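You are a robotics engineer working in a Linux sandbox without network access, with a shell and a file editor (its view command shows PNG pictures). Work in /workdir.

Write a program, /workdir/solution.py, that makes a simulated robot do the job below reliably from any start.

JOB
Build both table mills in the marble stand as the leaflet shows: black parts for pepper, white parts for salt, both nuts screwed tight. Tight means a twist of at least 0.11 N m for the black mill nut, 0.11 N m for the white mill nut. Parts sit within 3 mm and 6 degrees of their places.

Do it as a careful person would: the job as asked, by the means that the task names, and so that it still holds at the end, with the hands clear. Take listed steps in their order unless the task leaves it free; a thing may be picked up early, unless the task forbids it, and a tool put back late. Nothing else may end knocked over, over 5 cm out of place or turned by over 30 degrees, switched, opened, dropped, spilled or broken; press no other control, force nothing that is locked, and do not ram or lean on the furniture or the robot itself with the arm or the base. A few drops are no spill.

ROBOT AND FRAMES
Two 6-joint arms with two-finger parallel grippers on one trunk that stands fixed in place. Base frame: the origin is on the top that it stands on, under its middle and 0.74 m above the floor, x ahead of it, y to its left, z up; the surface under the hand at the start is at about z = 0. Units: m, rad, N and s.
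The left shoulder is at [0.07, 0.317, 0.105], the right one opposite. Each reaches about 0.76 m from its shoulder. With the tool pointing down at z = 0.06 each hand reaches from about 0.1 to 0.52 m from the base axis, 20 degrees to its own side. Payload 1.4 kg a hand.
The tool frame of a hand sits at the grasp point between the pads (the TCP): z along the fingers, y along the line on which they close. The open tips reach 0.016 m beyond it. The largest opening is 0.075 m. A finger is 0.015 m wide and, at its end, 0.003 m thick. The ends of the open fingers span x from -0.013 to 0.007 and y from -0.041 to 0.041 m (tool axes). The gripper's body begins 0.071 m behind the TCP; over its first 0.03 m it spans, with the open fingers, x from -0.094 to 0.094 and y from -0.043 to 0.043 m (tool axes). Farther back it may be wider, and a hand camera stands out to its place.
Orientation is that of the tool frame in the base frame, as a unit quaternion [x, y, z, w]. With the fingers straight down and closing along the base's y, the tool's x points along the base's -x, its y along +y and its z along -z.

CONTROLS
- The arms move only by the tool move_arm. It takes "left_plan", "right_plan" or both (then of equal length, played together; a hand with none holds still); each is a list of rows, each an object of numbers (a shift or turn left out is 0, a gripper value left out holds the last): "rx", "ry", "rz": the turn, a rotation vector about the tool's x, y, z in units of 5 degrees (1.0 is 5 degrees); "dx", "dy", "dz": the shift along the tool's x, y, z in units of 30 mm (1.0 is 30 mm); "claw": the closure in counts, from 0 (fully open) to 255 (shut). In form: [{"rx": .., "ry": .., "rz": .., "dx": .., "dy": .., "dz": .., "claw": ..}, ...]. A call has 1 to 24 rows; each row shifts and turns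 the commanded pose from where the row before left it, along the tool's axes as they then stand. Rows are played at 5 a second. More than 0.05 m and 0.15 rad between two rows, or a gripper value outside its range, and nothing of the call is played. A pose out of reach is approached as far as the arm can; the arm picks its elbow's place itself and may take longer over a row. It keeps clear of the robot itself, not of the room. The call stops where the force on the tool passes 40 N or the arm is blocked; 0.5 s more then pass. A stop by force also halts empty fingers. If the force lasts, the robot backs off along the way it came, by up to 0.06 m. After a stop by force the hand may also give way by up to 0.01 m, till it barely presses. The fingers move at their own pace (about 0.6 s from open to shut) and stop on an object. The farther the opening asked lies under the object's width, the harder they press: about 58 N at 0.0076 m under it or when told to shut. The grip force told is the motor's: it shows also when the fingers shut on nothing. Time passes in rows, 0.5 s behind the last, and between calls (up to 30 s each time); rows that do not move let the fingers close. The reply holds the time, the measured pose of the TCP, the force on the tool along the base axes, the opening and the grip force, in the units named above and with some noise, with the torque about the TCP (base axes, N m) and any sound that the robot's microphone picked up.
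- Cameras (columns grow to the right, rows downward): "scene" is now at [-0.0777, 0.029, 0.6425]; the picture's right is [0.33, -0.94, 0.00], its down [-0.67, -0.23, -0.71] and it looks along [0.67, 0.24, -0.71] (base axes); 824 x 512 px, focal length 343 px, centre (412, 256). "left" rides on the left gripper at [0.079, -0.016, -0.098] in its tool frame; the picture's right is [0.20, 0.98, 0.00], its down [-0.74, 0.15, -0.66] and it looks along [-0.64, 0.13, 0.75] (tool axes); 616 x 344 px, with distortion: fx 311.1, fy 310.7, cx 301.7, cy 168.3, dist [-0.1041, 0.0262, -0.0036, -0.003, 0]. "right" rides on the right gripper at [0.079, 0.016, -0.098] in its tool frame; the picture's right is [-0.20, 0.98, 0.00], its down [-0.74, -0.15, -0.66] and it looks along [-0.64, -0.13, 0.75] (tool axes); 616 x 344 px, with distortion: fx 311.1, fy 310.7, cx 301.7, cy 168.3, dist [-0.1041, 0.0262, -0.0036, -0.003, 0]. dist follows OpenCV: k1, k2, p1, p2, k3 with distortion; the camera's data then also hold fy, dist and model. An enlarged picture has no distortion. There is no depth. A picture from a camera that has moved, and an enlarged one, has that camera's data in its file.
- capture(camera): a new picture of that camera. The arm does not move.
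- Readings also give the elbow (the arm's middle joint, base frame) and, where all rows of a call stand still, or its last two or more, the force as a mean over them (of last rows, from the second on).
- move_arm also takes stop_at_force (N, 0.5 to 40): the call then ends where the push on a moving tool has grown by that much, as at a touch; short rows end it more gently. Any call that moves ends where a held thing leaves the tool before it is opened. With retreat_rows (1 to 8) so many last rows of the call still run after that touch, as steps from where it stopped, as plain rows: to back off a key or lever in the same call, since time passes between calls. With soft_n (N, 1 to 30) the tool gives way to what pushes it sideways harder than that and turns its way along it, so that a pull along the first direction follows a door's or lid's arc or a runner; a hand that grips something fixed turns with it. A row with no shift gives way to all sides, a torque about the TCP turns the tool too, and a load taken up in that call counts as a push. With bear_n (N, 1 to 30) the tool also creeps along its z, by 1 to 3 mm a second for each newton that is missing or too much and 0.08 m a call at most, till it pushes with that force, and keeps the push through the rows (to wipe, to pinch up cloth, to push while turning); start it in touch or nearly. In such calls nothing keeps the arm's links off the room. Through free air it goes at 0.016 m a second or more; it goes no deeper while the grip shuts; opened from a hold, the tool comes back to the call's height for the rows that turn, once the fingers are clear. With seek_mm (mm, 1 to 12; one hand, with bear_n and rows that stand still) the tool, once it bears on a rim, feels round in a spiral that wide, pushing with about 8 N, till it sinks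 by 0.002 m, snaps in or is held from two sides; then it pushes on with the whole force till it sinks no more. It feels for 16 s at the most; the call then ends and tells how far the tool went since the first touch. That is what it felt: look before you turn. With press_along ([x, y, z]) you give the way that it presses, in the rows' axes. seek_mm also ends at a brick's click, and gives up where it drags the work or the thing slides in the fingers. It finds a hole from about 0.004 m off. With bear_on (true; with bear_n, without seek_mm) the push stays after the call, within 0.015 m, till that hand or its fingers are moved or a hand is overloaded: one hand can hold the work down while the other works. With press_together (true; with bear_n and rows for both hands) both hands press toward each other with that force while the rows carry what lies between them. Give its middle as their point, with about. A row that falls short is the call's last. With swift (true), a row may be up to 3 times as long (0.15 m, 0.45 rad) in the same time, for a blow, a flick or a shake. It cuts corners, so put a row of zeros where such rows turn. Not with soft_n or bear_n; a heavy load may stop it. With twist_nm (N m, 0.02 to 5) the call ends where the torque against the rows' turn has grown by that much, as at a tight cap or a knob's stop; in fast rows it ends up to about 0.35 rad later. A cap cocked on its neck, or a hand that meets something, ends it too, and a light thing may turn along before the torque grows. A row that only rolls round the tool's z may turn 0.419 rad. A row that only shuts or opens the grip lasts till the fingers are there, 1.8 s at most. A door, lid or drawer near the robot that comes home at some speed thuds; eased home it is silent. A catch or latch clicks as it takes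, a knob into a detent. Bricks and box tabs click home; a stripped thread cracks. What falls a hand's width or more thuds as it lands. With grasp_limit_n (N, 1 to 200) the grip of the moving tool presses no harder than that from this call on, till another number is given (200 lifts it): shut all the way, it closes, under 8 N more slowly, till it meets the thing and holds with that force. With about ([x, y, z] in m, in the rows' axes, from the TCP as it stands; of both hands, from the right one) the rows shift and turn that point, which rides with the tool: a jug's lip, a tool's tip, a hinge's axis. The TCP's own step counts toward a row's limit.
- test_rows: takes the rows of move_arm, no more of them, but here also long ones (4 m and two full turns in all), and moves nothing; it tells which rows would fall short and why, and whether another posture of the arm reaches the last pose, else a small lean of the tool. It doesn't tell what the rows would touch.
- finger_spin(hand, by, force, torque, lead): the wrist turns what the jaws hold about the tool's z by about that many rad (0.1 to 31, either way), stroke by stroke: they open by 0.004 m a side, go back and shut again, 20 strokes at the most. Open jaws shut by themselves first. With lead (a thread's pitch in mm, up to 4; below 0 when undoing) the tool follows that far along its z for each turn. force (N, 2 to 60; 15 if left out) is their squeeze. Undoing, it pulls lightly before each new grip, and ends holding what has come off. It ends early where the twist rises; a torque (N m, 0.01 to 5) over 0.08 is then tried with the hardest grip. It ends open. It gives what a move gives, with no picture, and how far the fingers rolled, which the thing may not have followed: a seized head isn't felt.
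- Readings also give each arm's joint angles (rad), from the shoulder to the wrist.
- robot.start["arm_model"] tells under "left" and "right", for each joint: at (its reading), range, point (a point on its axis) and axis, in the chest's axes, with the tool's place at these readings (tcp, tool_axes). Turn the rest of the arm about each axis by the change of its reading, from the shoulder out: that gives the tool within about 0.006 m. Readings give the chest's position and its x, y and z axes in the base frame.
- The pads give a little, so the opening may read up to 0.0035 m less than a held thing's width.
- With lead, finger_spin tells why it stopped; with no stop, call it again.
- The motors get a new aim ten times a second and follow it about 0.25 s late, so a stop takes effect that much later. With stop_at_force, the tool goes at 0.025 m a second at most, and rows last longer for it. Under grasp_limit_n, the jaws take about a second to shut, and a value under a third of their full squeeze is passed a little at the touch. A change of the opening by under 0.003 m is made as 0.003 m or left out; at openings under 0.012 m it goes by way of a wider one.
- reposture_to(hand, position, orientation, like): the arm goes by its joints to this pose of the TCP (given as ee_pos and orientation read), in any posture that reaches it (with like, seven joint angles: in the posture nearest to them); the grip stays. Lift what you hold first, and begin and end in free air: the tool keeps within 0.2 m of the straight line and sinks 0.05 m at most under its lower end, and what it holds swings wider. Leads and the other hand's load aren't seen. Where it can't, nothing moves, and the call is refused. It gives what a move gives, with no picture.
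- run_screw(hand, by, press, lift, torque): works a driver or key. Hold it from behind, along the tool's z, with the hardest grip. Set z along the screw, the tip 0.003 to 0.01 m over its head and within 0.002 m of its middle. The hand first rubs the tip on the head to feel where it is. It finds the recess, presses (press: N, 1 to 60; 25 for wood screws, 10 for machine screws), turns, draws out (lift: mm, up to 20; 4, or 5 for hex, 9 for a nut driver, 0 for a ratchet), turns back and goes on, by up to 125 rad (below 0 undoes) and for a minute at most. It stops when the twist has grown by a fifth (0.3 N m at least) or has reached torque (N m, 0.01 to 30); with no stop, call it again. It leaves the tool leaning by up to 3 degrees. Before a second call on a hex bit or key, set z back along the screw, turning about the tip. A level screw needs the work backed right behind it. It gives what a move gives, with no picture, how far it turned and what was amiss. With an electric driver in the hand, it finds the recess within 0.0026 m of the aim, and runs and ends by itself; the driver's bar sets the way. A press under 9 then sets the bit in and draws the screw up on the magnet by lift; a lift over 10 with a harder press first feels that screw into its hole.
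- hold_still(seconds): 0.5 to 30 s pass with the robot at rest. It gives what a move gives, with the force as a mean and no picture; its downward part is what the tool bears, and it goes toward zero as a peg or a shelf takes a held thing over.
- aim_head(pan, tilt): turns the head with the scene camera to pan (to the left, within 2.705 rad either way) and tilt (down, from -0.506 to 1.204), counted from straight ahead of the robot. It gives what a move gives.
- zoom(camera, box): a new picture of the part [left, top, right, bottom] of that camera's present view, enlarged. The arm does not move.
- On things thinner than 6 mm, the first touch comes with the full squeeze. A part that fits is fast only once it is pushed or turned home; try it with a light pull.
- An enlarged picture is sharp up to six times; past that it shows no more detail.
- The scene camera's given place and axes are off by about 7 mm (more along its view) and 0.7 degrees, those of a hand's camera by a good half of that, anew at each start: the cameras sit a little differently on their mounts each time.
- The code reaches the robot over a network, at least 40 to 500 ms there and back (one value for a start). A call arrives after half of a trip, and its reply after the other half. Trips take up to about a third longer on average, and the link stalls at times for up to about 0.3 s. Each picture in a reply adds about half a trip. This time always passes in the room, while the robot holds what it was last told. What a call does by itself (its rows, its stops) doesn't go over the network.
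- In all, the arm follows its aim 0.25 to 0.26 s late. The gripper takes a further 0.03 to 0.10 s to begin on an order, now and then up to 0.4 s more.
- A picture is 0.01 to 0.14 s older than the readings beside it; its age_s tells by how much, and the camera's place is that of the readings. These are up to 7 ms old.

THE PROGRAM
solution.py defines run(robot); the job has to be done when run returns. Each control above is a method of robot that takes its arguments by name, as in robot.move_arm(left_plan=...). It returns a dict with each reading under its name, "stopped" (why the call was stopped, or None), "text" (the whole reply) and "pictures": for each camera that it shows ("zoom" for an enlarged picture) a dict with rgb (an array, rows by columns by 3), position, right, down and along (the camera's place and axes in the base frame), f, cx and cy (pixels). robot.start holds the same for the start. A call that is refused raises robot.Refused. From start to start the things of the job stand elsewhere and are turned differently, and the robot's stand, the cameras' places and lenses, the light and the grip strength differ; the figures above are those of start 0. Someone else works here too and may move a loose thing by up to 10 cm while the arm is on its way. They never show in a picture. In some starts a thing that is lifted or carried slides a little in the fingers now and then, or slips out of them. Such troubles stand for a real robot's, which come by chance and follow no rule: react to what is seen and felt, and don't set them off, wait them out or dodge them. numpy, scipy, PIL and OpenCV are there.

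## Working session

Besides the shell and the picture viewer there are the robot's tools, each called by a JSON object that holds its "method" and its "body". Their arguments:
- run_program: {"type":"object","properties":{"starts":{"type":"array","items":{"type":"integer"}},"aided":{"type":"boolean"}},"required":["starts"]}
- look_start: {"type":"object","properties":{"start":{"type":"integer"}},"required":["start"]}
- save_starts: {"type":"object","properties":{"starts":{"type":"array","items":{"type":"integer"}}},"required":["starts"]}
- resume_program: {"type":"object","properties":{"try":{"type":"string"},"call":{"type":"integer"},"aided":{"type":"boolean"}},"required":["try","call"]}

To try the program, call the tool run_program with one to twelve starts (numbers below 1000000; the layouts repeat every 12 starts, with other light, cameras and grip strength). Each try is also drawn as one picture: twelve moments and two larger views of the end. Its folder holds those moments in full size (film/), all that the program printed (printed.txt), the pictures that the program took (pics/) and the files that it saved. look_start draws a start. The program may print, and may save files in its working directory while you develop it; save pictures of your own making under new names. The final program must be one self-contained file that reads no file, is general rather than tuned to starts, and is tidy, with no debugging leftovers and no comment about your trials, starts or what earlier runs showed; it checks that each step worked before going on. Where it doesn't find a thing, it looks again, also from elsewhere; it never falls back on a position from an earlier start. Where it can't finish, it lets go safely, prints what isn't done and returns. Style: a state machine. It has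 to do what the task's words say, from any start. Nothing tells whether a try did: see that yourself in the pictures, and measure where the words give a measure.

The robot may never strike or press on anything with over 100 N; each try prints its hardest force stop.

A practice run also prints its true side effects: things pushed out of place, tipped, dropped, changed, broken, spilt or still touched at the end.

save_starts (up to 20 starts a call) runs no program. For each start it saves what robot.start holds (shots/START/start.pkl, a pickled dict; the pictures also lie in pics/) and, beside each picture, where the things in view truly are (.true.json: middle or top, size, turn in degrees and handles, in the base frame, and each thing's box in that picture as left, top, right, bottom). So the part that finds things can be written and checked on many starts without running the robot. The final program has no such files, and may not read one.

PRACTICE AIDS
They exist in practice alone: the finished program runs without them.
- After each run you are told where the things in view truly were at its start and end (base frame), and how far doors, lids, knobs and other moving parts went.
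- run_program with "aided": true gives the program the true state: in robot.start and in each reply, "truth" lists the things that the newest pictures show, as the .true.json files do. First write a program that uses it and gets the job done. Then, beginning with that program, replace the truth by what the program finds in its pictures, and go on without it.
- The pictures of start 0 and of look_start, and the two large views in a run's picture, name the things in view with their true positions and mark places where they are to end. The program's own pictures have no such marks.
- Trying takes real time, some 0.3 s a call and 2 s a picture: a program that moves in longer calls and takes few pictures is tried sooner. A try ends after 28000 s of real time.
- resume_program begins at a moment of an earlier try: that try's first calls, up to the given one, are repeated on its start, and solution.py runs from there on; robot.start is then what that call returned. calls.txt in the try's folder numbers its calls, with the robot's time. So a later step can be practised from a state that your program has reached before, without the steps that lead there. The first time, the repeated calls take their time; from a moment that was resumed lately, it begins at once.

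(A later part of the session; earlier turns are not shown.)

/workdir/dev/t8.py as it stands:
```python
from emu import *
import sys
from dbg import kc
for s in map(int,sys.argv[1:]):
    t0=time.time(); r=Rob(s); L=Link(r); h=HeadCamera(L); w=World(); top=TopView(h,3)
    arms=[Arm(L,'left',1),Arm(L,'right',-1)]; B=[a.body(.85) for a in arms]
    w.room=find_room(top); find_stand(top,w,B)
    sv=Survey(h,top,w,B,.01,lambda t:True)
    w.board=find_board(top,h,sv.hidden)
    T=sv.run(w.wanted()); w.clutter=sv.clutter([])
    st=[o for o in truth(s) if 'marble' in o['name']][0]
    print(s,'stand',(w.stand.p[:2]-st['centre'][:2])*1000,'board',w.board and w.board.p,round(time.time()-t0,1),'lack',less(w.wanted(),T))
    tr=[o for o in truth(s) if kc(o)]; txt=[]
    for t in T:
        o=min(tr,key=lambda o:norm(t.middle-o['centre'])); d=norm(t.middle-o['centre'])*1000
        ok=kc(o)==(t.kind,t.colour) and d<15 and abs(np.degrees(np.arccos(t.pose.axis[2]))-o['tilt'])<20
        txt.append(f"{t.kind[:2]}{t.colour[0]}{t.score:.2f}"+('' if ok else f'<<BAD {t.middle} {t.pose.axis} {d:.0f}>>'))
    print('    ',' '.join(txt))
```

```bash
cd /workdir/dev; sed -n 1,700p final.py
```

```text
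"""Builds a pepper mill and a salt mill in their marble stand.

The left hand assembles. The right hand fetches what the left cannot reach and lends its camera
for a view from the side. Lengths are in m and angles in rad, unless a name or a note says mm.
"""
import contextlib
import copy
import itertools
import re

import cv2
import numpy as np
from scipy import ndimage
from scipy.linalg import block_diag
from scipy.sparse.csgraph import shortest_path
from scipy.spatial import ConvexHull, QhullError
from scipy.spatial.distance import cdist
from scipy.spatial.transform import Rotation

MM = 0.001
UP = np.array([0.0, 0.0, 1.0])


class Trouble(Exception):
    """A step did not work; the state machine decides what is tried next."""


UNRECKONABLE = (ValueError, IndexError, QhullError, cv2.error)      # a picture left nothing to reckon with


# ---------------------------------------------------------------------------------- geometry

def vec(*values):
    return np.array(values, float)


def norm(v):
    return np.sqrt(np.einsum("...i,...i", v, v))


def unit(v):
    return v / np.maximum(norm(v), 1e-12)[..., None]


def wrap(angle):
    return (angle + np.pi) % (2 * np.pi) - np.pi


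def level(angle):
    """The level direction with this bearing."""
    return vec(np.cos(angle), np.sin(angle), 0.0)


def bearing(v):
    return np.arctan2(v[..., 1], v[..., 0])


def at_height(point, z):
    return vec(point[0], point[1], z)


def grid(*ranges):
    return [values.ravel() for values in np.meshgrid(*ranges, indexing="ij")]


def rot(rotvec):
    return Rotation.from_rotvec(rotvec).as_matrix()


def rotvec_of(matrix):
    return Rotation.from_matrix(matrix).as_rotvec()


def angle_between(a, b):
    return np.arctan2(norm(np.cross(a, b)), np.sum(a * b, axis=-1))


def turn_onto(a, b):
    """The shortest turn that takes direction a to direction b, as a rotation vector."""
    axis = np.cross(a, b)
    if norm(axis) < 1e-9:
        axis = np.cross(a, vec(0.6, 0.8, 0.0))
    return unit(axis) * angle_between(a, b)


def lopsided(way, along, across):
    """An ellipsoid, as a matrix, that reaches `along` this way and `across` all others."""
    return across * np.eye(3) + (along - across) * np.outer(unit(way), unit(way))


class Pose:
    """A place p and axes R (as columns)."""

    def __init__(self, p, R=None):
        self.p = np.array(p, float)
        self.R = np.eye(3) if R is None else np.array(R, float)

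    @staticmethod
    def along(p, axis):
        return Pose(p, rot(turn_onto(UP, axis)))

    @property
    def axis(self):
        return self.R[:, 2]

    def point(self, local):
        return np.asarray(local) @ self.R.T + self.p

    def local(self, points):
        return (np.asarray(points) - self.p) @ self.R

    def on_axis(self, height):
        return self.p + self.axis * height

    def __mul__(self, other):
        return Pose(self.point(other.p), self.R @ other.R)

    def inverse(self):
        return Pose(-self.p @ self.R, self.R.T)

    def shifted(self, shift):
        return Pose(self.p + shift, self.R)

    def turned(self, rotvec, about):
        R = rot(rotvec)
        return Pose(about + R @ (self.p - about), R @ self.R)


ORIGIN = Pose(np.zeros(3))


# ---------------------------------------------------------------------------------- pictures

class View:
    """An undistorted picture with its camera."""

    BINS = 8
    CHANNELS = np.float32([[0.33, 0.34, 0.33], [0.7, 0.0, -0.7], [-0.4, 0.8, -0.4]])

    def __init__(self, picture):
        self.rgb = np.asarray(picture["rgb"], np.float32)
        self.size = vec(self.rgb.shape[1], self.rgb.shape[0])
        self.eye = np.array(picture["position"], float)
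        self.axes = np.array([picture[k] for k in ("right", "down", "along")], float)
        self.f = float(picture["f"])
        self.centre = vec(picture["cx"], picture["cy"]) - 0.5
        self._cache = {}

    def forget(self):
        """Frees the memory of the maps that were worked out."""
        self._cache.clear()

    def project(self, points):
        c = (np.asarray(points) - self.eye) @ self.axes.T
        return self.centre + self.f * c[..., :2] / np.maximum(c[..., 2:], 1e-3)

    def depth(self, points):
        return (np.asarray(points) - self.eye) @ self.axes[2]

    def ray(self, pixels):
        xy = (np.asarray(pixels) - self.centre) / self.f
        return xy @ self.axes[:2] + self.axes[2]

    def on_plane(self, pixels, z=0.0):
        ray = self.ray(pixels)
        return self.eye + ray * (z - self.eye[2]) / np.minimum(ray[..., 2:], -1e-3)

    def holds(self, pixels, border=3):
        return np.all((pixels > border) & (pixels < self.size - 1 - border), axis=-1)

    @staticmethod
    def sample(image, pixels):
        """The image's values at pixels of any array shape."""
        flat = np.asarray(pixels, np.float32).reshape(-1, 2)
        grid = np.zeros((len(flat) // 1024 + 1, 1024, 2), np.float32)
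        grid.reshape(-1, 2)[:len(flat)] = flat
        values = cv2.remap(image, grid, None, cv2.INTER_LINEAR, borderMode=cv2.BORDER_REPLICATE)
        return values.reshape((-1,) + image.shape[2:])[:len(flat)].reshape(pixels.shape[:-1] + image.shape[2:])

    def slopes(self, blur):
        """Slopes of brightness and colour along columns and rows, in units of the picture's grain."""
        if ("slopes", blur) not in self._cache:
            smooth = cv2.GaussianBlur(cv2.transform(self.rgb, self.CHANNELS), (0, 0), blur)
            gx, gy = (cv2.Sobel(smooth, cv2.CV_32F, *order, ksize=1, scale=0.5) for order in ((1, 0), (0, 1)))
            grain = np.percentile(np.abs(gx[::7, ::7]), 40, axis=(0, 1)) * 1.9
            scale = np.diag(1 / np.maximum(grain, 0.3 / blur))
            self._cache["slopes", blur] = cv2.transform(gx, scale), cv2.transform(gy, scale)
        return self._cache["slopes", blur]

    @staticmethod
    def edge_worth(across, along):
        """0 to 1: how surely slopes across and along a line mean an edge on that line."""
        strength = np.maximum(norm(across) - 0.8 * norm(along), 0.0)
        return strength ** 2 / (strength ** 2 + 9.0)

    def edge_maps(self):
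        """For each direction of the normal, a half-size map of the edges' worth."""
        if "maps" not in self._cache:
            gx, gy = (g[::2, ::2].copy() for g in self.slopes(1.6))
            angles = np.float32(np.arange(self.BINS) * np.pi / self.BINS)
            worth = [self.edge_worth(gx * c + gy * s, gy * c - gx * s).astype(np.float32)
                     for c, s in zip(np.cos(angles), np.sin(angles))]
            self._cache["maps"] = [cv2.GaussianBlur(w, (0, 0), 0.7) for w in worth]
        return self._cache["maps"]

    def detail(self):
        """A map, from 0 to 3, of fine detail; seen from near, the wood has none."""
        if "detail" not in self._cache:
            fine, coarse = (cv2.GaussianBlur(self.rgb.mean(axis=2), (0, 0), blur) for blur in (0.9, 2.0))
            detail = np.abs(fine - coarse)
            self._cache["detail"] = np.clip(detail / (np.percentile(detail, 60) + 1e-3) - 3, 0, 3)
        return self._cache["detail"]

    def edge_profiles(self, pixels, normals, offsets, blur):
        """The worth of an edge at each offset along each normal."""
        tangents = normals[:, ::-1] * (-1, 1)
        spots = (pixels[:, None, None] + normals[:, None, None] * offsets[None, :, None, None]
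                 + tangents[:, None, None] * vec(-2.5, 0.0, 2.5)[None, None, :, None])
        gx, gy = (self.sample(g, spots).mean(axis=2) for g in self.slopes(blur))
        nx, ny = normals[:, :1, None], normals[:, 1:, None]
        across, along = gx * nx + gy * ny, gy * nx - gx * ny
        return self.edge_worth(across, along), norm(across)


# ---------------------------------------------------------------------------------- shapes

def circle(x, y, z, radius):
    return [(x + radius * np.cos(t), y + radius * np.sin(t), z) for t in np.linspace(0, 2 * np.pi, 41)]


class Turned:
    """A solid of revolution about its z. Its outlines are lists of (radius, height) in mm.

    `walls` give a silhouette, `rims` show as circles; each ends with a weight, below 0 where no edge should be.
    `section` is a list of polygons of the solid, for what it hides. `drums` (radius, bottom, top) enclose it.
    The band `face` (bottom, top, radius) shows its colour.
    """

    CELL = 0.25 * MM

    def __init__(self, section, walls, rims, drums=None, face=None, reversible=False):
        self.section, self.walls, self.rims, self.reversible = section, walls, rims, reversible
        self.radius, self.height = np.vstack(section).max(axis=0) * MM
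        self.drums = drums or [(self.radius / MM, 0, self.height / MM)]
        self.face = vec(*face) * MM if face else vec(0.3 * self.height, 0.97 * self.height, 0.85 * self.radius)
        self.hulls = np.array([circle(0, 0, z0, r)[::2] + circle(0, 0, z1, r)[::2] for r, z0, z1 in self.drums]) * MM
        self.corners = self.hulls.reshape(-1, 3)
        solid = np.zeros((int(self.height / self.CELL) + 4, int(self.radius / self.CELL) + 4), np.uint8)
        for polygon in section:
            cv2.fillPoly(solid, [np.round(np.array(polygon) * MM / self.CELL + (0, 1)).astype(np.int32)], 1)
        self.solid = cv2.erode(solid, np.ones((5, 5), np.uint8)) > 0

    def topped(self, other, lift):
        """This solid with another one on its axis, `lift` higher."""
        dz = lift / MM
        return Turned(self.section + [[(r, z + dz) for r, z in polygon] for polygon in other.section],
                      self.walls + [(r0, z0 + dz, r1, z1 + dz, w) for r0, z0, r1, z1, w in other.walls],
                      self.rims + [(r, z + dz, w) for r, z, w in other.rims],
                      self.drums + [(r, z0 + dz, z1 + dz) for r, z0, z1 in other.drums])

    def width_at(self, height):
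        return 2 * MM * min(self.drums, key=lambda drum: max(drum[1] - height / MM, height / MM - drum[2]))[0]

    def gap(self, pose, points):
        """How far the points lie outside."""
        local = pose.local(points)
        r, z0, z1 = np.transpose(self.drums) * MM
        out, z = norm(local[..., None, :2]) - r, local[..., 2:]
        over = np.maximum(z0 - z, z - z1)
        return (np.hypot(np.maximum(out, 0), np.maximum(over, 0)) + np.minimum(np.maximum(out, over), 0)).min(axis=-1)

    def hides(self, pose, points, eye):
        """Which of the points this solid hides from the eye."""
        start = pose.local(points)
        ray = unit(pose.local(eye) - start)
        flat = np.maximum(norm(ray[:, :2]), 1e-3)
        nearest = -np.sum(start[:, :2] * ray[:, :2], axis=1) / flat ** 2
        off_axis = norm(start[:, :2] + ray[:, :2] * nearest[:, None])
        inside = np.sqrt(np.maximum(self.radius ** 2 - off_axis ** 2, 0)) / flat
        ends = np.sort((vec(0, self.height) - start[:, 2:]) / (ray[:, 2:] + 1e-9), axis=1)
        enters = np.maximum(np.maximum(nearest - inside, ends[:, 0]), 0)
        leaves = np.minimum(np.minimum(nearest + inside, ends[:, 1]), norm(pose.local(eye) - start))
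        steps = np.linspace(enters, np.maximum(leaves, enters), 64, axis=1)
        x, y, z = (start[:, k, None] + ray[:, k, None] * steps for k in range(3))
        column = np.minimum(np.sqrt(x * x + y * y) / self.CELL, self.solid.shape[1] - 1)
        row = np.clip(z / self.CELL + 1.5, 0, self.solid.shape[0] - 1)
        return self.solid[row.astype(int), column.astype(int)].any(axis=1)

    def edges(self, pose, eye, spacing):
        """Points on the edges that the eye sees, with their directions and weights."""
        seen_from = pose.local(eye)
        distance, facing = np.hypot(*seen_from[:2]) + 1e-9, bearing(seen_from)
        lines = []
        for r, z, weight in self.rims:
            t = np.linspace(0, 2 * np.pi, max(12, int(2 * np.pi * r * MM / spacing)), endpoint=False)
            c, s = np.cos(t), np.sin(t)
            lines.append((np.c_[r * c, r * s, z + 0 * t] * MM, np.c_[-s, c, 0 * t], weight))
        for r0, z0, r1, z1, weight in self.walls:
            cosine = (r0 * MM + (r1 - r0) / (z1 - z0) * (seen_from[2] - z0 * MM)) / distance
            if abs(cosine) < 1:
                count = max(2, int(abs(z1 - z0) * MM / spacing))
                t = (np.arange(count)[:, None] + 0.5) / count
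                for side in (-1, 1):
                    out = level(facing + side * np.arccos(cosine))
                    a, b = (out * r0 + UP * z0) * MM, (out * r1 + UP * z1) * MM
                    lines.append((a + (b - a) * t, unit(b - a) + 0 * t, weight))
        return visible_edges(self, pose, eye, lines)


def drum(radius, height):
    return Turned([[(0, 0), (radius, 0), (radius, height), (0, height)]], [], [])


def visible_edges(shape, pose, eye, lines):
    points = pose.point(np.vstack([line[0] for line in lines]))
    tangents = np.vstack([line[1] for line in lines]) @ pose.R.T
    weights = np.concatenate([np.full(len(line[0]), line[2]) for line in lines])
    shown = ~shape.hides(pose, points, eye)
    return points[shown], tangents[shown], weights[shown]


class Block:
    """A convex solid, given by its corners, with `lines` (corners, weight) that show as edges; all in mm."""

    def __init__(self, corners, lines=()):
        self.corners = np.array(corners, float) * MM
        self.hulls = self.corners[None]
        self.lines = [(np.array(line, float) * MM, weight) for line, weight in lines]
        self.planes = np.unique(ConvexHull(self.corners).equations.round(6), axis=0)
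        self.radius, self.height = norm(self.corners[:, :2]).max(), self.corners[:, 2].max()

    @staticmethod
    def slab(length, width, height, lines=()):
        ring = [(x * length / 2, y * width / 2) for x, y in ((-1, -1), (1, -1), (1, 1), (-1, 1), (-1, -1))]
        top, foot = ([(x, y, z) for x, y in ring] for z in (height, 0))
        return Block(top + foot, [(top, 1.0), (foot, 0.3), *lines])

    def gap(self, pose, points):
        """How far the points lie outside, at the least."""
        return (pose.local(points) @ self.planes[:, :3].T + self.planes[:, 3]).max(axis=-1)

    def hides(self, pose, points, eye):
        start = pose.local(points)
        outside = start @ self.planes[:, :3].T + self.planes[:, 3] + 0.2 * MM
        closing = (pose.local(eye) - start) @ self.planes[:, :3].T
        crossing = -outside / np.where(np.abs(closing) < 1e-12, 1e-12, closing)
        enters = np.where(closing < 0, crossing, 0.0).max(axis=1)
        leaves = np.where(closing >= 0, crossing, 1.0).min(axis=1)
        return enters < leaves

    def edges(self, pose, eye, spacing):
        lines = []
        for corners, weight in self.lines:
            for a, b in zip(corners, corners[1:]):
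                count = max(1, int(norm(b - a) / spacing))
                t = (np.arange(count)[:, None] + 0.5) / count
                lines.append((a + (b - a) * t, unit(b - a) + 0 * t, weight))
        return visible_edges(self, pose, eye, lines)
< truncated lines 359-433 >
...side][0].lines]
    return Block(np.vstack([line for line, _ in lines[:2]]), lines[:3])


# The inner ends of the plates that the arms stand on, in the base frame.
PLATES = Block([(x, y, z) for x in (24, 96) for y in (-300, 300) for z in (0, 2)],
               [([(x, side * y, 2) for x, y in ((24, 265), (24, 205), (29, 200), (91, 200), (96, 205), (96, 250))], 1.0)
                for side in (-1, 1)]
               + [(circle(x, y, 2, 3)[::5], 1.0) for x in (40, 80) for y in (-250, -210, 210, 250)])
# The stand's wells lie along its x; its labels lie toward -y.
WELLS = [vec(x, 0.008, 0.012) for x in (-0.055, 0.055)]
LABELS = [vec(x, -0.037, 0.026) for x in (-0.055, 0.055)]
STAND = Block.slab(210, 100, 26, [(circle(x, 8, 26, 29.3), 1.5) for x in (-55, 55)])
PEGS = [vec(x, 0.0, 0.009) for x in (-0.081, -0.027, 0.027, 0.081)]
BOARD = Block.slab(210, 44, 9)
PEG = Block.slab(5, 5, 11)
SHAPES = {
    "jar": Turned(
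        [[(0, 0), (25, 0), (28, 4), (25.7, 88), (25.5, 90), (20.8, 90), (20.8, 100), (19.8, 102), (17.7, 102),
          (17.5, 96), (3, 96), (3, 146.5), (1.8, 148), (0, 148)]],
        [(27.6, 6, 25.4, 84, 0.3), (20.8, 91, 20.7, 100, 1), (3, 97, 3, 139, 1), (2.75, 140, 2.75, 146.3, 2)],
        [(25.5, 90, 1), (25.6, 87.8, 0.4), (19.8, 102, 0.7), (17.7, 102, 0.7), (20.8, 90, 0.3), (17.5, 96, 0.3),
         (27, 1, 0.3), (1.9, 148, 1)],
        [(28, 0, 90), (21, 90, 102), (3, 102, 148)], (90, 102, 19.5)),
    "spring": Turned(
        [[(4.8, 0), (6.3, 0), (6.3, 16), (4.8, 16)]],
        [(6.2, 1, 6.2, 15, 1)],
        [(6.15, 0.5, 1), (6.15, 15.5, 1), (4.72, 15.8, 0.7), (4.72, 0.2, 0.7)], reversible=True),
    "ring": Turned(
        [[(13, 0), (16.3, 0), (17, 23), (16.3, 24), (13, 24)]],
        [(16.75, 1, 16.9, 23, 1)],
        [(16.6, 0.4, 1), (16.9, 23.4, 1), (13, 24, 1), (13, 0, 1)], reversible=True),
    "cone": Turned(
        [[(3.6, 0), (8.2, 0), (11.7, 10), (11.7, 19), (9, 20), (3.6, 20)]],
        [(8.65, 0.5, 11.8, 10, 1), (11.8, 10, 11.8, 18.5, 1)],
        [(8.35, 0, 1), (11.8, 10, 0.3), (11.75, 19, 0.7), (3.65, 20, 1.5), (3.65, 0, 1.5)]),
    "crown": Turned(
        [[(22, 0), (25.7, 0), (27, 48), (25.6, 50), (3.7, 50), (3.7, 44), (22, 44)]],
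        [(25.7, 1, 27, 47, 1)],
        [(25.5, 0.3, 0.5), (25.7, 50, 1), (26.9, 48, 0.3), (3.7, 50, 3), (22, 0, 0.5)], face=(46, 50, 18)),
    "nut": Turned(
        [[(0, 12), (3.2, 12), (3.2, 0), (12.3, 0), (13, 1), (13, 14.5), (11, 17), (0, 17)]],
        [(13.05, 1, 13.05, 14.5, 1)],
        [(12.6, 0.4, 1), (13.05, 14.5, 0.3), (11.05, 17, 1), (3.2, 0, 1.5)]),
}
JAR_BODY = drum(28, 90).topped(drum(21, 12), 0.09)
# Seen from the side, any coil of a spring might pass for its end: the end has no edges below it.
SPRING_END = Turned(SHAPES["spring"].section, [(6.2, 0.3, 6.2, 15, 1)],
                    [(6.15, 0.1, 1), (6.15, 1.5, 1), (6.15, 15.5, 1), (4.72, 15.8, 0.7),
                     (6.15, -1.7, -0.4), (6.15, -3.3, -0.4)])
SEATS = {"jar": 0.0, "spring": 0.096, "ring": 0.096, "cone": 0.112, "crown": 0.090, "nut": 0.140}


# ---------------------------------------------------------------------------------- fitting

class Fit:
    """Lays a shape's edges onto those of a picture, starting from a guessed pose.

    `spread` (m) and `tilt` (rad) tell how far off the guess may be: each is one size, one for each
    base axis, or an ellipsoid. `screens` are (shape, pose) pairs that may stand in front. `span`
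    limits the edges that count to these heights of the shape. It tilts about its middle, or about
    the height `pivot`.
    """

    def __init__(self, view, shape, guess, spread, tilt=0.05, screens=(), span=None, pivot=None):
        self.view, self.shape, self.guess, self.span = view, shape, guess, span
        outline = shape.edges(guess, view.eye, shape.radius / 3)[0]
        outline = np.vstack([outline, guess.point(shape.corners[::3] * (1.05, 1.05, 1.0))])
        self.screens = [(solid, place) for solid, place in screens if solid.hides(place, outline, view.eye).any()]
        height = np.mean(span) if span else max(shape.height, 0) / 2
        self.pivot_height = height if pivot is None else pivot
        self.pivot, middle = guess.on_axis(self.pivot_height), guess.on_axis(height)
        self.pose, self.score, self.share, self.whole_weight = guess, 0.0, 0.0, 1.0
        self.scale = view.f / max(view.depth(middle), 0.02)
        self.spacing = np.clip(shape.radius * self.scale / 14, 2, 6) / self.scale
        spread, tilt = (size if np.ndim(size) == 2 else np.eye(3) * size for size in (spread, tilt))
        self.prior = np.linalg.inv(block_diag(spread @ spread, tilt @ tilt))
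        sight = unit(middle - view.eye)
        self.deeper = sight / np.sqrt(sight @ self.prior[:3, :3] @ sight)
        to_pixels = self.scale * (view.axes[:2] - np.outer((view.project(middle) - view.centre) / view.f, view.axes[2]))
        self.scatter = to_pixels @ spread @ spread @ to_pixels.T

    def edges(self, pose):
        points, tangents, weights = self.shape.edges(pose, self.view.eye, self.spacing)
        keep = np.ones(len(points), bool)
        if self.span:
            heights = pose.local(points)[:, 2]
            keep &= (heights >= self.span[0]) & (heights <= self.span[1])
        self.whole_weight = weights[keep].clip(0).sum()
        for shape, place in self.screens:
            keep &= ~shape.hides(place, points, self.view.eye)
        return points[keep], tangents[keep], weights[keep]

    def in_picture(self, points, tangents):
        pixels = self.view.project(points)
        run = unit(self.view.project(points + tangents * 1e-4) - pixels)
        return pixels, run[:, ::-1] * (1, -1)

    def starts(self, guess, count):
        """The likeliest shifts of a guess across the line of sight."""
        points, tangents, weights = self.edges(guess)
        reach = int(np.clip(1.25 * np.sqrt(self.scatter.diagonal().max()), 2, 130))
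        pixels, normals = self.in_picture(points, tangents)
        bins = np.round(bearing(normals) / np.pi * View.BINS).astype(int) % View.BINS
        maps = [np.pad(m, 2 * reach + 1, constant_values=0.12) for m in self.view.edge_maps()]
        total = np.zeros((2 * reach + 1,) * 2, np.float32)
        near = self.view.holds(pixels, -2 * reach + 2)
        for (x, y), k, weight in zip(np.round(pixels[near] / 2).astype(int) + reach + 1, bins[near], weights[near]):
            total += np.float32(weight) * maps[k][y:y + 2 * reach + 1, x:x + 2 * reach + 1]
        shifts = 2.0 * np.stack(np.meshgrid(*[np.arange(-reach, reach + 1)] * 2), axis=-1)
        unlikely = np.sum(shifts @ np.linalg.inv(self.scatter) * shifts, axis=-1)
        total = total / max(weights[near].clip(0).sum(), 1e-6) - 0.006 * unlikely
        rows, columns = np.nonzero(total == ndimage.maximum_filter(total, 5))
        best = np.argsort(-total[rows, columns])[:count]
        return [guess.shifted(shifts[rows[i], columns[i]] @ self.view.axes[:2] / self.scale) for i in best]

    def error(self, pose):
        return np.r_[pose.on_axis(self.pivot_height) - self.pivot, rotvec_of(pose.R @ self.guess.R.T)]

    def refine(self, pose, slacks=(5, 4, 3, 2.2, 1.6, 1.2, 1.0, 1.0)):
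        """Draws the edges, round by round, to the picture's edges within a shrinking slack (px)."""
        for round_number, slack in enumerate(slacks):
            if round_number % 3 == 0:
                points, tangents, weights = self.edges(pose)
                local, runs = pose.local(points), tangents @ pose.R
            points = pose.point(local)
            pixels, normals = self.in_picture(points, runs @ pose.R.T)
            offsets = np.linspace(-2.5, 2.5, 21) * slack
            worth, strength = self.view.edge_profiles(pixels, normals, offsets, 1.6 if slack > 2 else 1.1)
            crest = (strength / (ndimage.maximum_filter1d(strength, int(8 / slack) * 2 + 1, axis=1) + 1e-6)) ** 6
            belief = worth * crest * np.exp(-0.5 * (offsets / slack) ** 2)
            mass = belief.sum(axis=1) + 1e-9
            misses = belief @ offsets / mass
            trust = belief.max(axis=1)
            trust = weights.clip(0) * self.view.holds(pixels) * trust / (trust + 0.15) / (6 * (slack ** 2 + 0.5))
            pivot = pose.on_axis(self.pivot_height)
            pull = (self.view.f * normals @ self.view.axes[:2]
                    - np.sum(normals * (pixels - self.view.centre), axis=1)[:, None] * self.view.axes[2])
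            pull /= self.view.depth(points)[:, None]
            J = np.c_[pull, np.cross(points - pivot, pull)]
            step = np.linalg.solve(J.T @ (J * trust[:, None]) + self.prior,
                                   1.3 * J.T @ (trust * misses) - self.prior @ self.error(pose))
            pose = pose.turned(step[3:], pivot).shifted(step[:3])
        return pose

    def rate(self, pose):
        """The share of the edges that the picture bears out, and the share that is in view."""
        points, tangents, weights = self.edges(pose)
        pixels, normals = self.in_picture(points, tangents)
        shown = self.view.holds(pixels)
        weight = weights[shown].clip(0).sum()
        if np.sum(weights[shown] > 0) < 8:
            return 0.0, 0.0
        worth, strength = self.view.edge_profiles(pixels, normals, np.arange(-4.0, 5.0), 1.1)
        worth = worth[:, 3:6].max(axis=1) * (strength[:, 3:6].max(axis=1) / (strength.max(axis=1) + 1e-6)) ** 2
        return max(worth[shown] @ weights[shown] / weight, 0.0), weight / self.whole_weight

    @property
    def evidence(self):
        """The score, raised for a shape that explains much: for choosing among shapes."""
        explained = self.score * self.share * self.whole_weight * self.spacing
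        return self.score * min(1.0, 0.4 + self.share) + 0.06 * np.log(explained / 0.1 + 1e-3)

    def detail(self):
        """The picture's fine detail, pixel by pixel, inside the shape's outline."""
        inside = np.zeros(self.view.rgb.shape[:2], np.uint8)
        outline = cv2.convexHull(np.round(self.view.project(self.pose.point(self.shape.corners))).astype(np.int32))
        cv2.polylines(cv2.fillConvexPoly(inside, outline, 1), [outline], True, 1, 5)
        return np.r_[self.view.detail()[inside > 0], 0.0]

    def skin(self):
        """Points of the shape's upper part that the picture shows."""
        low, high, radius = self.shape.face
        points = self.pose.point([p for z in np.linspace(low, high, 5) for p in circle(0, 0, z, radius)[::2]])
        for shape, place in self.screens:
            points = points[~shape.hides(place, points, self.view.eye)]
        return points if len(points) else self.pose.p[None]

    def paleness(self):
        """How bright the shape is in blue, against what lies around it."""
        around = self.pose.on_axis(self.shape.height / 4) + circle(0, 0, 0, self.shape.radius + 0.025)
        own, other = (self.view.sample(self.view.rgb, self.view.project(points))[:, 2]
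                      for points in (self.skin(), around))
        return np.percentile(own, 70) / (np.percentile(other, 60) + 1)

    def run(self, tries=3):
        """Searches and refines; with no tries, only refines the guess."""
        points = self.edges(self.guess)[0]
        if len(points) < 8:
            return self
        growth = np.ptp(self.view.project(points + self.deeper) - self.view.project(points), axis=0).max()
        guesses = [self.guess.shifted(k * self.deeper) for k in ((0, -1.3, 1.3) if growth > 8 else (0,))]
        best = -np.inf
        for start in [start for guess in guesses for start in self.starts(guess, tries)] or [self.guess]:
            pose = self.refine(start)
            score, share = self.rate(pose)
            error = self.error(pose)
            merit = score * share ** 0.3 - 0.004 * error @ self.prior @ error
            if merit > best:
                best, self.pose, self.score, self.share = merit, pose, score, share
        return self


def rough_fit(view, shape, guess, screens, height=0.0):
    """Fits a large shape, around this height of it, for a camera that errs most in where it points."""
    middle = guess.on_axis(height)
    sight, fits = middle - view.eye, []
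    spread = lopsided(sight, 0.008, 0.006 + 0.04 * norm(sight))
    for roll in (0.0, -0.045, 0.045):
        if not any(fit.score > 0.7 for fit in fits):
            rolled = guess.turned(unit(sight) * roll, middle)
            fits.append(Fit(view, shape, rolled, spread, 0.05, screens, pivot=height).run(4))
    return max(fits, key=lambda fit: fit.score)

# ---------------------------------------------------------------------------------- the robot

TIPS = vec(-0.002, 0.0, 0.016)      # the point between the fingertips, in the tool's frame
WIDEST = 0.075


def pointing(yaw, lean, side=0.0):
    """Tool axes that point down, lean by `lean` toward the bearing `yaw` and by `side` to its left; also for arrays."""
    yaw, lean, side = np.broadcast_arrays(yaw, lean, side)
    turns = Rotation.from_euler("yxz", np.c_[-lean.ravel(), side.ravel(), yaw.ravel()]).as_matrix()
    return (turns * vec(-1, 1, -1)).reshape(yaw.shape + (3, 3))


def tips_at(point, R):
    return Pose(point - R @ TIPS, R)


class Chain:
    """An arm's kinematics, for arrays of postures: azimuth, shoulder, elbow, pitch, yaw and roll."""

    UPPER, FORE, FORE_BEND, WRIST = 0.264, 0.2522, 0.2402, 0.074
    TOOL = vec(0.044, 0.0, 0.1663)
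    LOW = vec(-2.5, -1.536, 0.25, -1.536, -1.536, -2.06)
    HIGH = vec(2.5, 2.06, 3.054, 1.536, 1.536, 2.06)

    def __init__(self, side, shift=0.0):
        self.side, self.base = side, vec(0.06, 0.3 * side, 0.0) + shift

    def links(self, q):
        """The tool's place and axes, the joints' places and the direction of the yaw joint."""
        q = np.moveaxis(np.asarray(q), -1, 0)[..., None]
        ahead = np.cos(q[0]) * vec(1, 0, 0) + np.sin(q[0]) * vec(0, 1, 0)

        def tilted(angle):
            return ahead * np.sin(angle) + UP * np.cos(angle)

        shoulder = self.base + 0.02 * ahead + 0.105 * UP
        elbow = shoulder + self.UPPER * tilted(q[1])
        knuckle = elbow + self.FORE * tilted(q[1] + q[2] - self.FORE_BEND)
        link, pin = tilted(q[1] + q[2] + q[3]), tilted(q[1] + q[2] + q[3] - np.pi / 2)
        wrist = knuckle + self.WRIST * link
        z = link * np.cos(q[4]) + np.cross(UP, ahead) * np.sin(q[4])
        x = -pin * np.cos(q[5]) - np.cross(z, pin) * np.sin(q[5])
        R = np.stack([x, np.cross(z, x), z], axis=-1)
        return wrist + R @ self.TOOL, R, (shoulder, elbow, knuckle, wrist), pin

    def outreach(self, q):
        """How far the wrist is ahead of the arm's upright axis; near that axis the arm swings wildly."""
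        wrist = self.links(q)[2][-1] - self.base
        return wrist[..., 0] * np.cos(q[..., 0]) + wrist[..., 1] * np.sin(q[..., 0])

    def solve(self, p, R):
        """The postures for these tool poses, and how far (rad) each lies inside the arm's limits."""
        wrist = p - R @ self.TOOL - self.base
```

```bash
cd /workdir/dev; (time python t8.py) 2>&1 | tail -30
```

```text
real	0m0.549s
user	0m0.651s
sys	0m0.056s
```

```bash
cd /workdir/dev; cat t8.py; echo ------; head -30 t42.py; echo -----; head -20 t44.py; echo ----; head -20 t35.py; echo ----; head -20 t40.py
```

```text
from emu import *
import sys
from dbg import kc
for s in map(int,sys.argv[1:]):
    t0=time.time(); r=Rob(s); L=Link(r); h=HeadCamera(L); w=World(); top=TopView(h,3)
    arms=[Arm(L,'left',1),Arm(L,'right',-1)]; B=[a.body(.85) for a in arms]
    w.room=find_room(top); find_stand(top,w,B)
    sv=Survey(h,top,w,B,.01,lambda t:True)
    w.board=find_board(top,h,sv.hidden)
    T=sv.run(w.wanted()); w.clutter=sv.clutter([])
    st=[o for o in truth(s) if 'marble' in o['name']][0]
    print(s,'stand',(w.stand.p[:2]-st['centre'][:2])*1000,'board',w.board and w.board.p,round(time.time()-t0,1),'lack',less(w.wanted(),T))
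    tr=[o for o in truth(s) if kc(o)]; txt=[]
    for t in T:
        o=min(tr,key=lambda o:norm(t.middle-o['centre'])); d=norm(t.middle-o['centre'])*1000
        ok=kc(o)==(t.kind,t.colour) and d<15 and abs(np.degrees(np.arccos(t.pose.axis[2]))-o['tilt'])<20
        txt.append(f"{t.kind[:2]}{t.colour[0]}{t.score:.2f}"+('' if ok else f'<<BAD {t.middle} {t.pose.axis} {d:.0f}>>'))
    print('    ',' '.join(txt))
------
import pickle,numpy as np,mill,time,sys
from mill import *
np.set_printoptions(precision=3,suppress=True,linewidth=170)
for f,kind in (('036_start57/snap/874','crown'),('036_start57/snap/913','crown'),('036_start49/snap/525','jar'),('036_start49/snap/698','jar')):
    j=pickle.load(open(f'/workdir/runs/{f}.pkl','rb')); w=j.world
    t=[t for t in w.loose if t.kind==kind][-1]; print(f,t,t.middle,t.pose.axis,'board',w.board and w.board.p,'near',[(str(o),o.middle) for o in w.loose if o is not t and norm(o.middle-t.middle)<.16],[(s.corners.min(0),s.corners.max(0)) for s,p in w.clutter if s.gap(p,t.middle)<.1])
    for arm in j.crew.arms:
      for holds in holds_on(t):
        for cr in (False,True):
            t0=time.time(); G=j.picker.grasps(arm,t,w.mills[0],holds,cr)
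            if G: print('  ',arm.name,holds,cr,len(G),round(time.time()-t0,1),[(round(float(c),2),round(float(np.arcsin(-g.pose.R[2,0])),2),round(float(np.arcsin(g.pose.R[2,1])),2),round(float(t.pose.local(g.pose.point(TIPS))[2]),3)) for c,g in G[:3]])
      t0=time.time(); G=j.picker.push_offs(arm,t); print('   push',arm.name,len(G),round(time.time()-t0,1),[(round(float(c),2),g.stroke,round(float(np.arcsin(-g.pose.R[2,0])),2),round(float(np.arcsin(g.pose.R[2,1])),2)) for c,g in G[:3]])
-----
import pickle,numpy as np,mill,time,sys
from mill import *
np.set_printoptions(precision=3,suppress=True,linewidth=170)
for f,kind in (('034_start45/snap/856','nut'),('034_start45/snap/863','nut'),('034_start45/snap/872','nut')):
    j=pickle.load(open(f'/workdir/runs/{f}.pkl','rb')); w=j.world
    t=[t for t in w.loose if t.kind==kind][-1]; print(f,t,t.middle,{a.name:p.p-t.pose.p for a,p in t.sightings.items()})
    for arm in j.crew.arms:
      for holds in holds_on(t):
        for cr in (False,True):
            G=j.picker.grasps(arm,t,w.mills[1],holds,cr)
            out=[]
            for c,g in G[:4]:
                goal=g.goal(); P=np.array([goal.p-goal.axis*g.back*s for s in(1,.5,0)]+[goal.p+UP*.03])
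                q,sl=arm.chain.solve(P,np.broadcast_to(goal.R,(4,3,3))); pl=Planner(arm,World.KEEP_OUT,g.opening,None)
                out.append((round(float(c),2),round(float(np.arcsin(-g.pose.R[2,0])),2),round(float(np.arcsin(g.pose.R[2,1])),2),'sl',round(float(sl.min()),2),'ko',round(float(pl.room(q)[0].min()*1000))))
            print('  ',arm.name,cr,len(G),out)
----
import pickle,numpy as np,mill,time,sys
from mill import *
np.set_printoptions(precision=3,suppress=True,linewidth=170)
for f,kind in (('027_start2/snap/1029','nut'),('027_start0/snap/228','jar'),('027_start0/snap/40','jar'),('027_start0/snap/40','spring')):
    j=pickle.load(open(f'/workdir/runs/{f}.pkl','rb')); w=j.world
    t=[t for t in w.loose if t.kind==kind][0]; w.clutter=[(s,p) for s,p in w.clutter if s.gap(p,t.middle)>.005]; print(f,t,t.middle,t.pose.axis)
    for arm in j.crew.arms:
      for holds in holds_on(t):
        for cr in (False,True):
            t0=time.time(); G=j.picker.grasps(arm,t,w.mills[0],holds,cr)
            print('  ',arm.name,holds,cr,len(G),round(time.time()-t0,1),[(round(float(c),2),round(float(np.arcsin(-g.pose.R[2,0])),2),round(float(np.arcsin(g.pose.R[2,1])),2),round(float(t.pose.local(g.pose.point(TIPS))[2]),3)) for c,g in G[:3]])
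    t0=time.time(); G=j.picker.push_offs(j.crew.left,t); print('   push',len(G),round(time.time()-t0,1),[(round(float(c),2),g.stroke) for c,g in G[:3]])
----
"""whole head survey offline on the lying jar set"""
from hc import *
from ds import surveys
import time
ot=Filling.try_out
def t(self,*a):
    ot(self,*a); print('      filling',self.best,round(float(self.best.score),2),self.best.middle*1000,self.best.pose.axis)
Filling.try_out=t
for run,n,snap,T,new in pickle.load(open('jars.pkl','rb')):
    if len(sys.argv)>1 and f'{run[9:]}/{n}' not in sys.argv: continue
    job=pickle.load(open(f'../runs/{run}/snap/{snap}.pkl','rb')); cam=Head(run,n,job.crew.head.error); top=TopView(cam,3); w=job.world
    first=np.load(f'../runs/{run}/snap/first.npy').astype(np.float32); t0=time.time()
    s=Survey(cam,top,w,[a.body(.85) for a in job.crew.arms],.01,lambda t:True); print(run,n,[b*1000 for b in T])
    r=s.run(w.wanted()); k=len(r)
    if less(w.wanted(),r): s.run_on_changes(w.wanted(),first)
    print('   ',[(str(x),round(float(x.score),2),x.middle*1000,round(x.pose.axis[2],1),i>=k) for i,x in enumerate(r) if x.kind=='jar' or not x.upright or i>=k],'lack',less(w.wanted(),r),round(time.time()-t0,1))
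```

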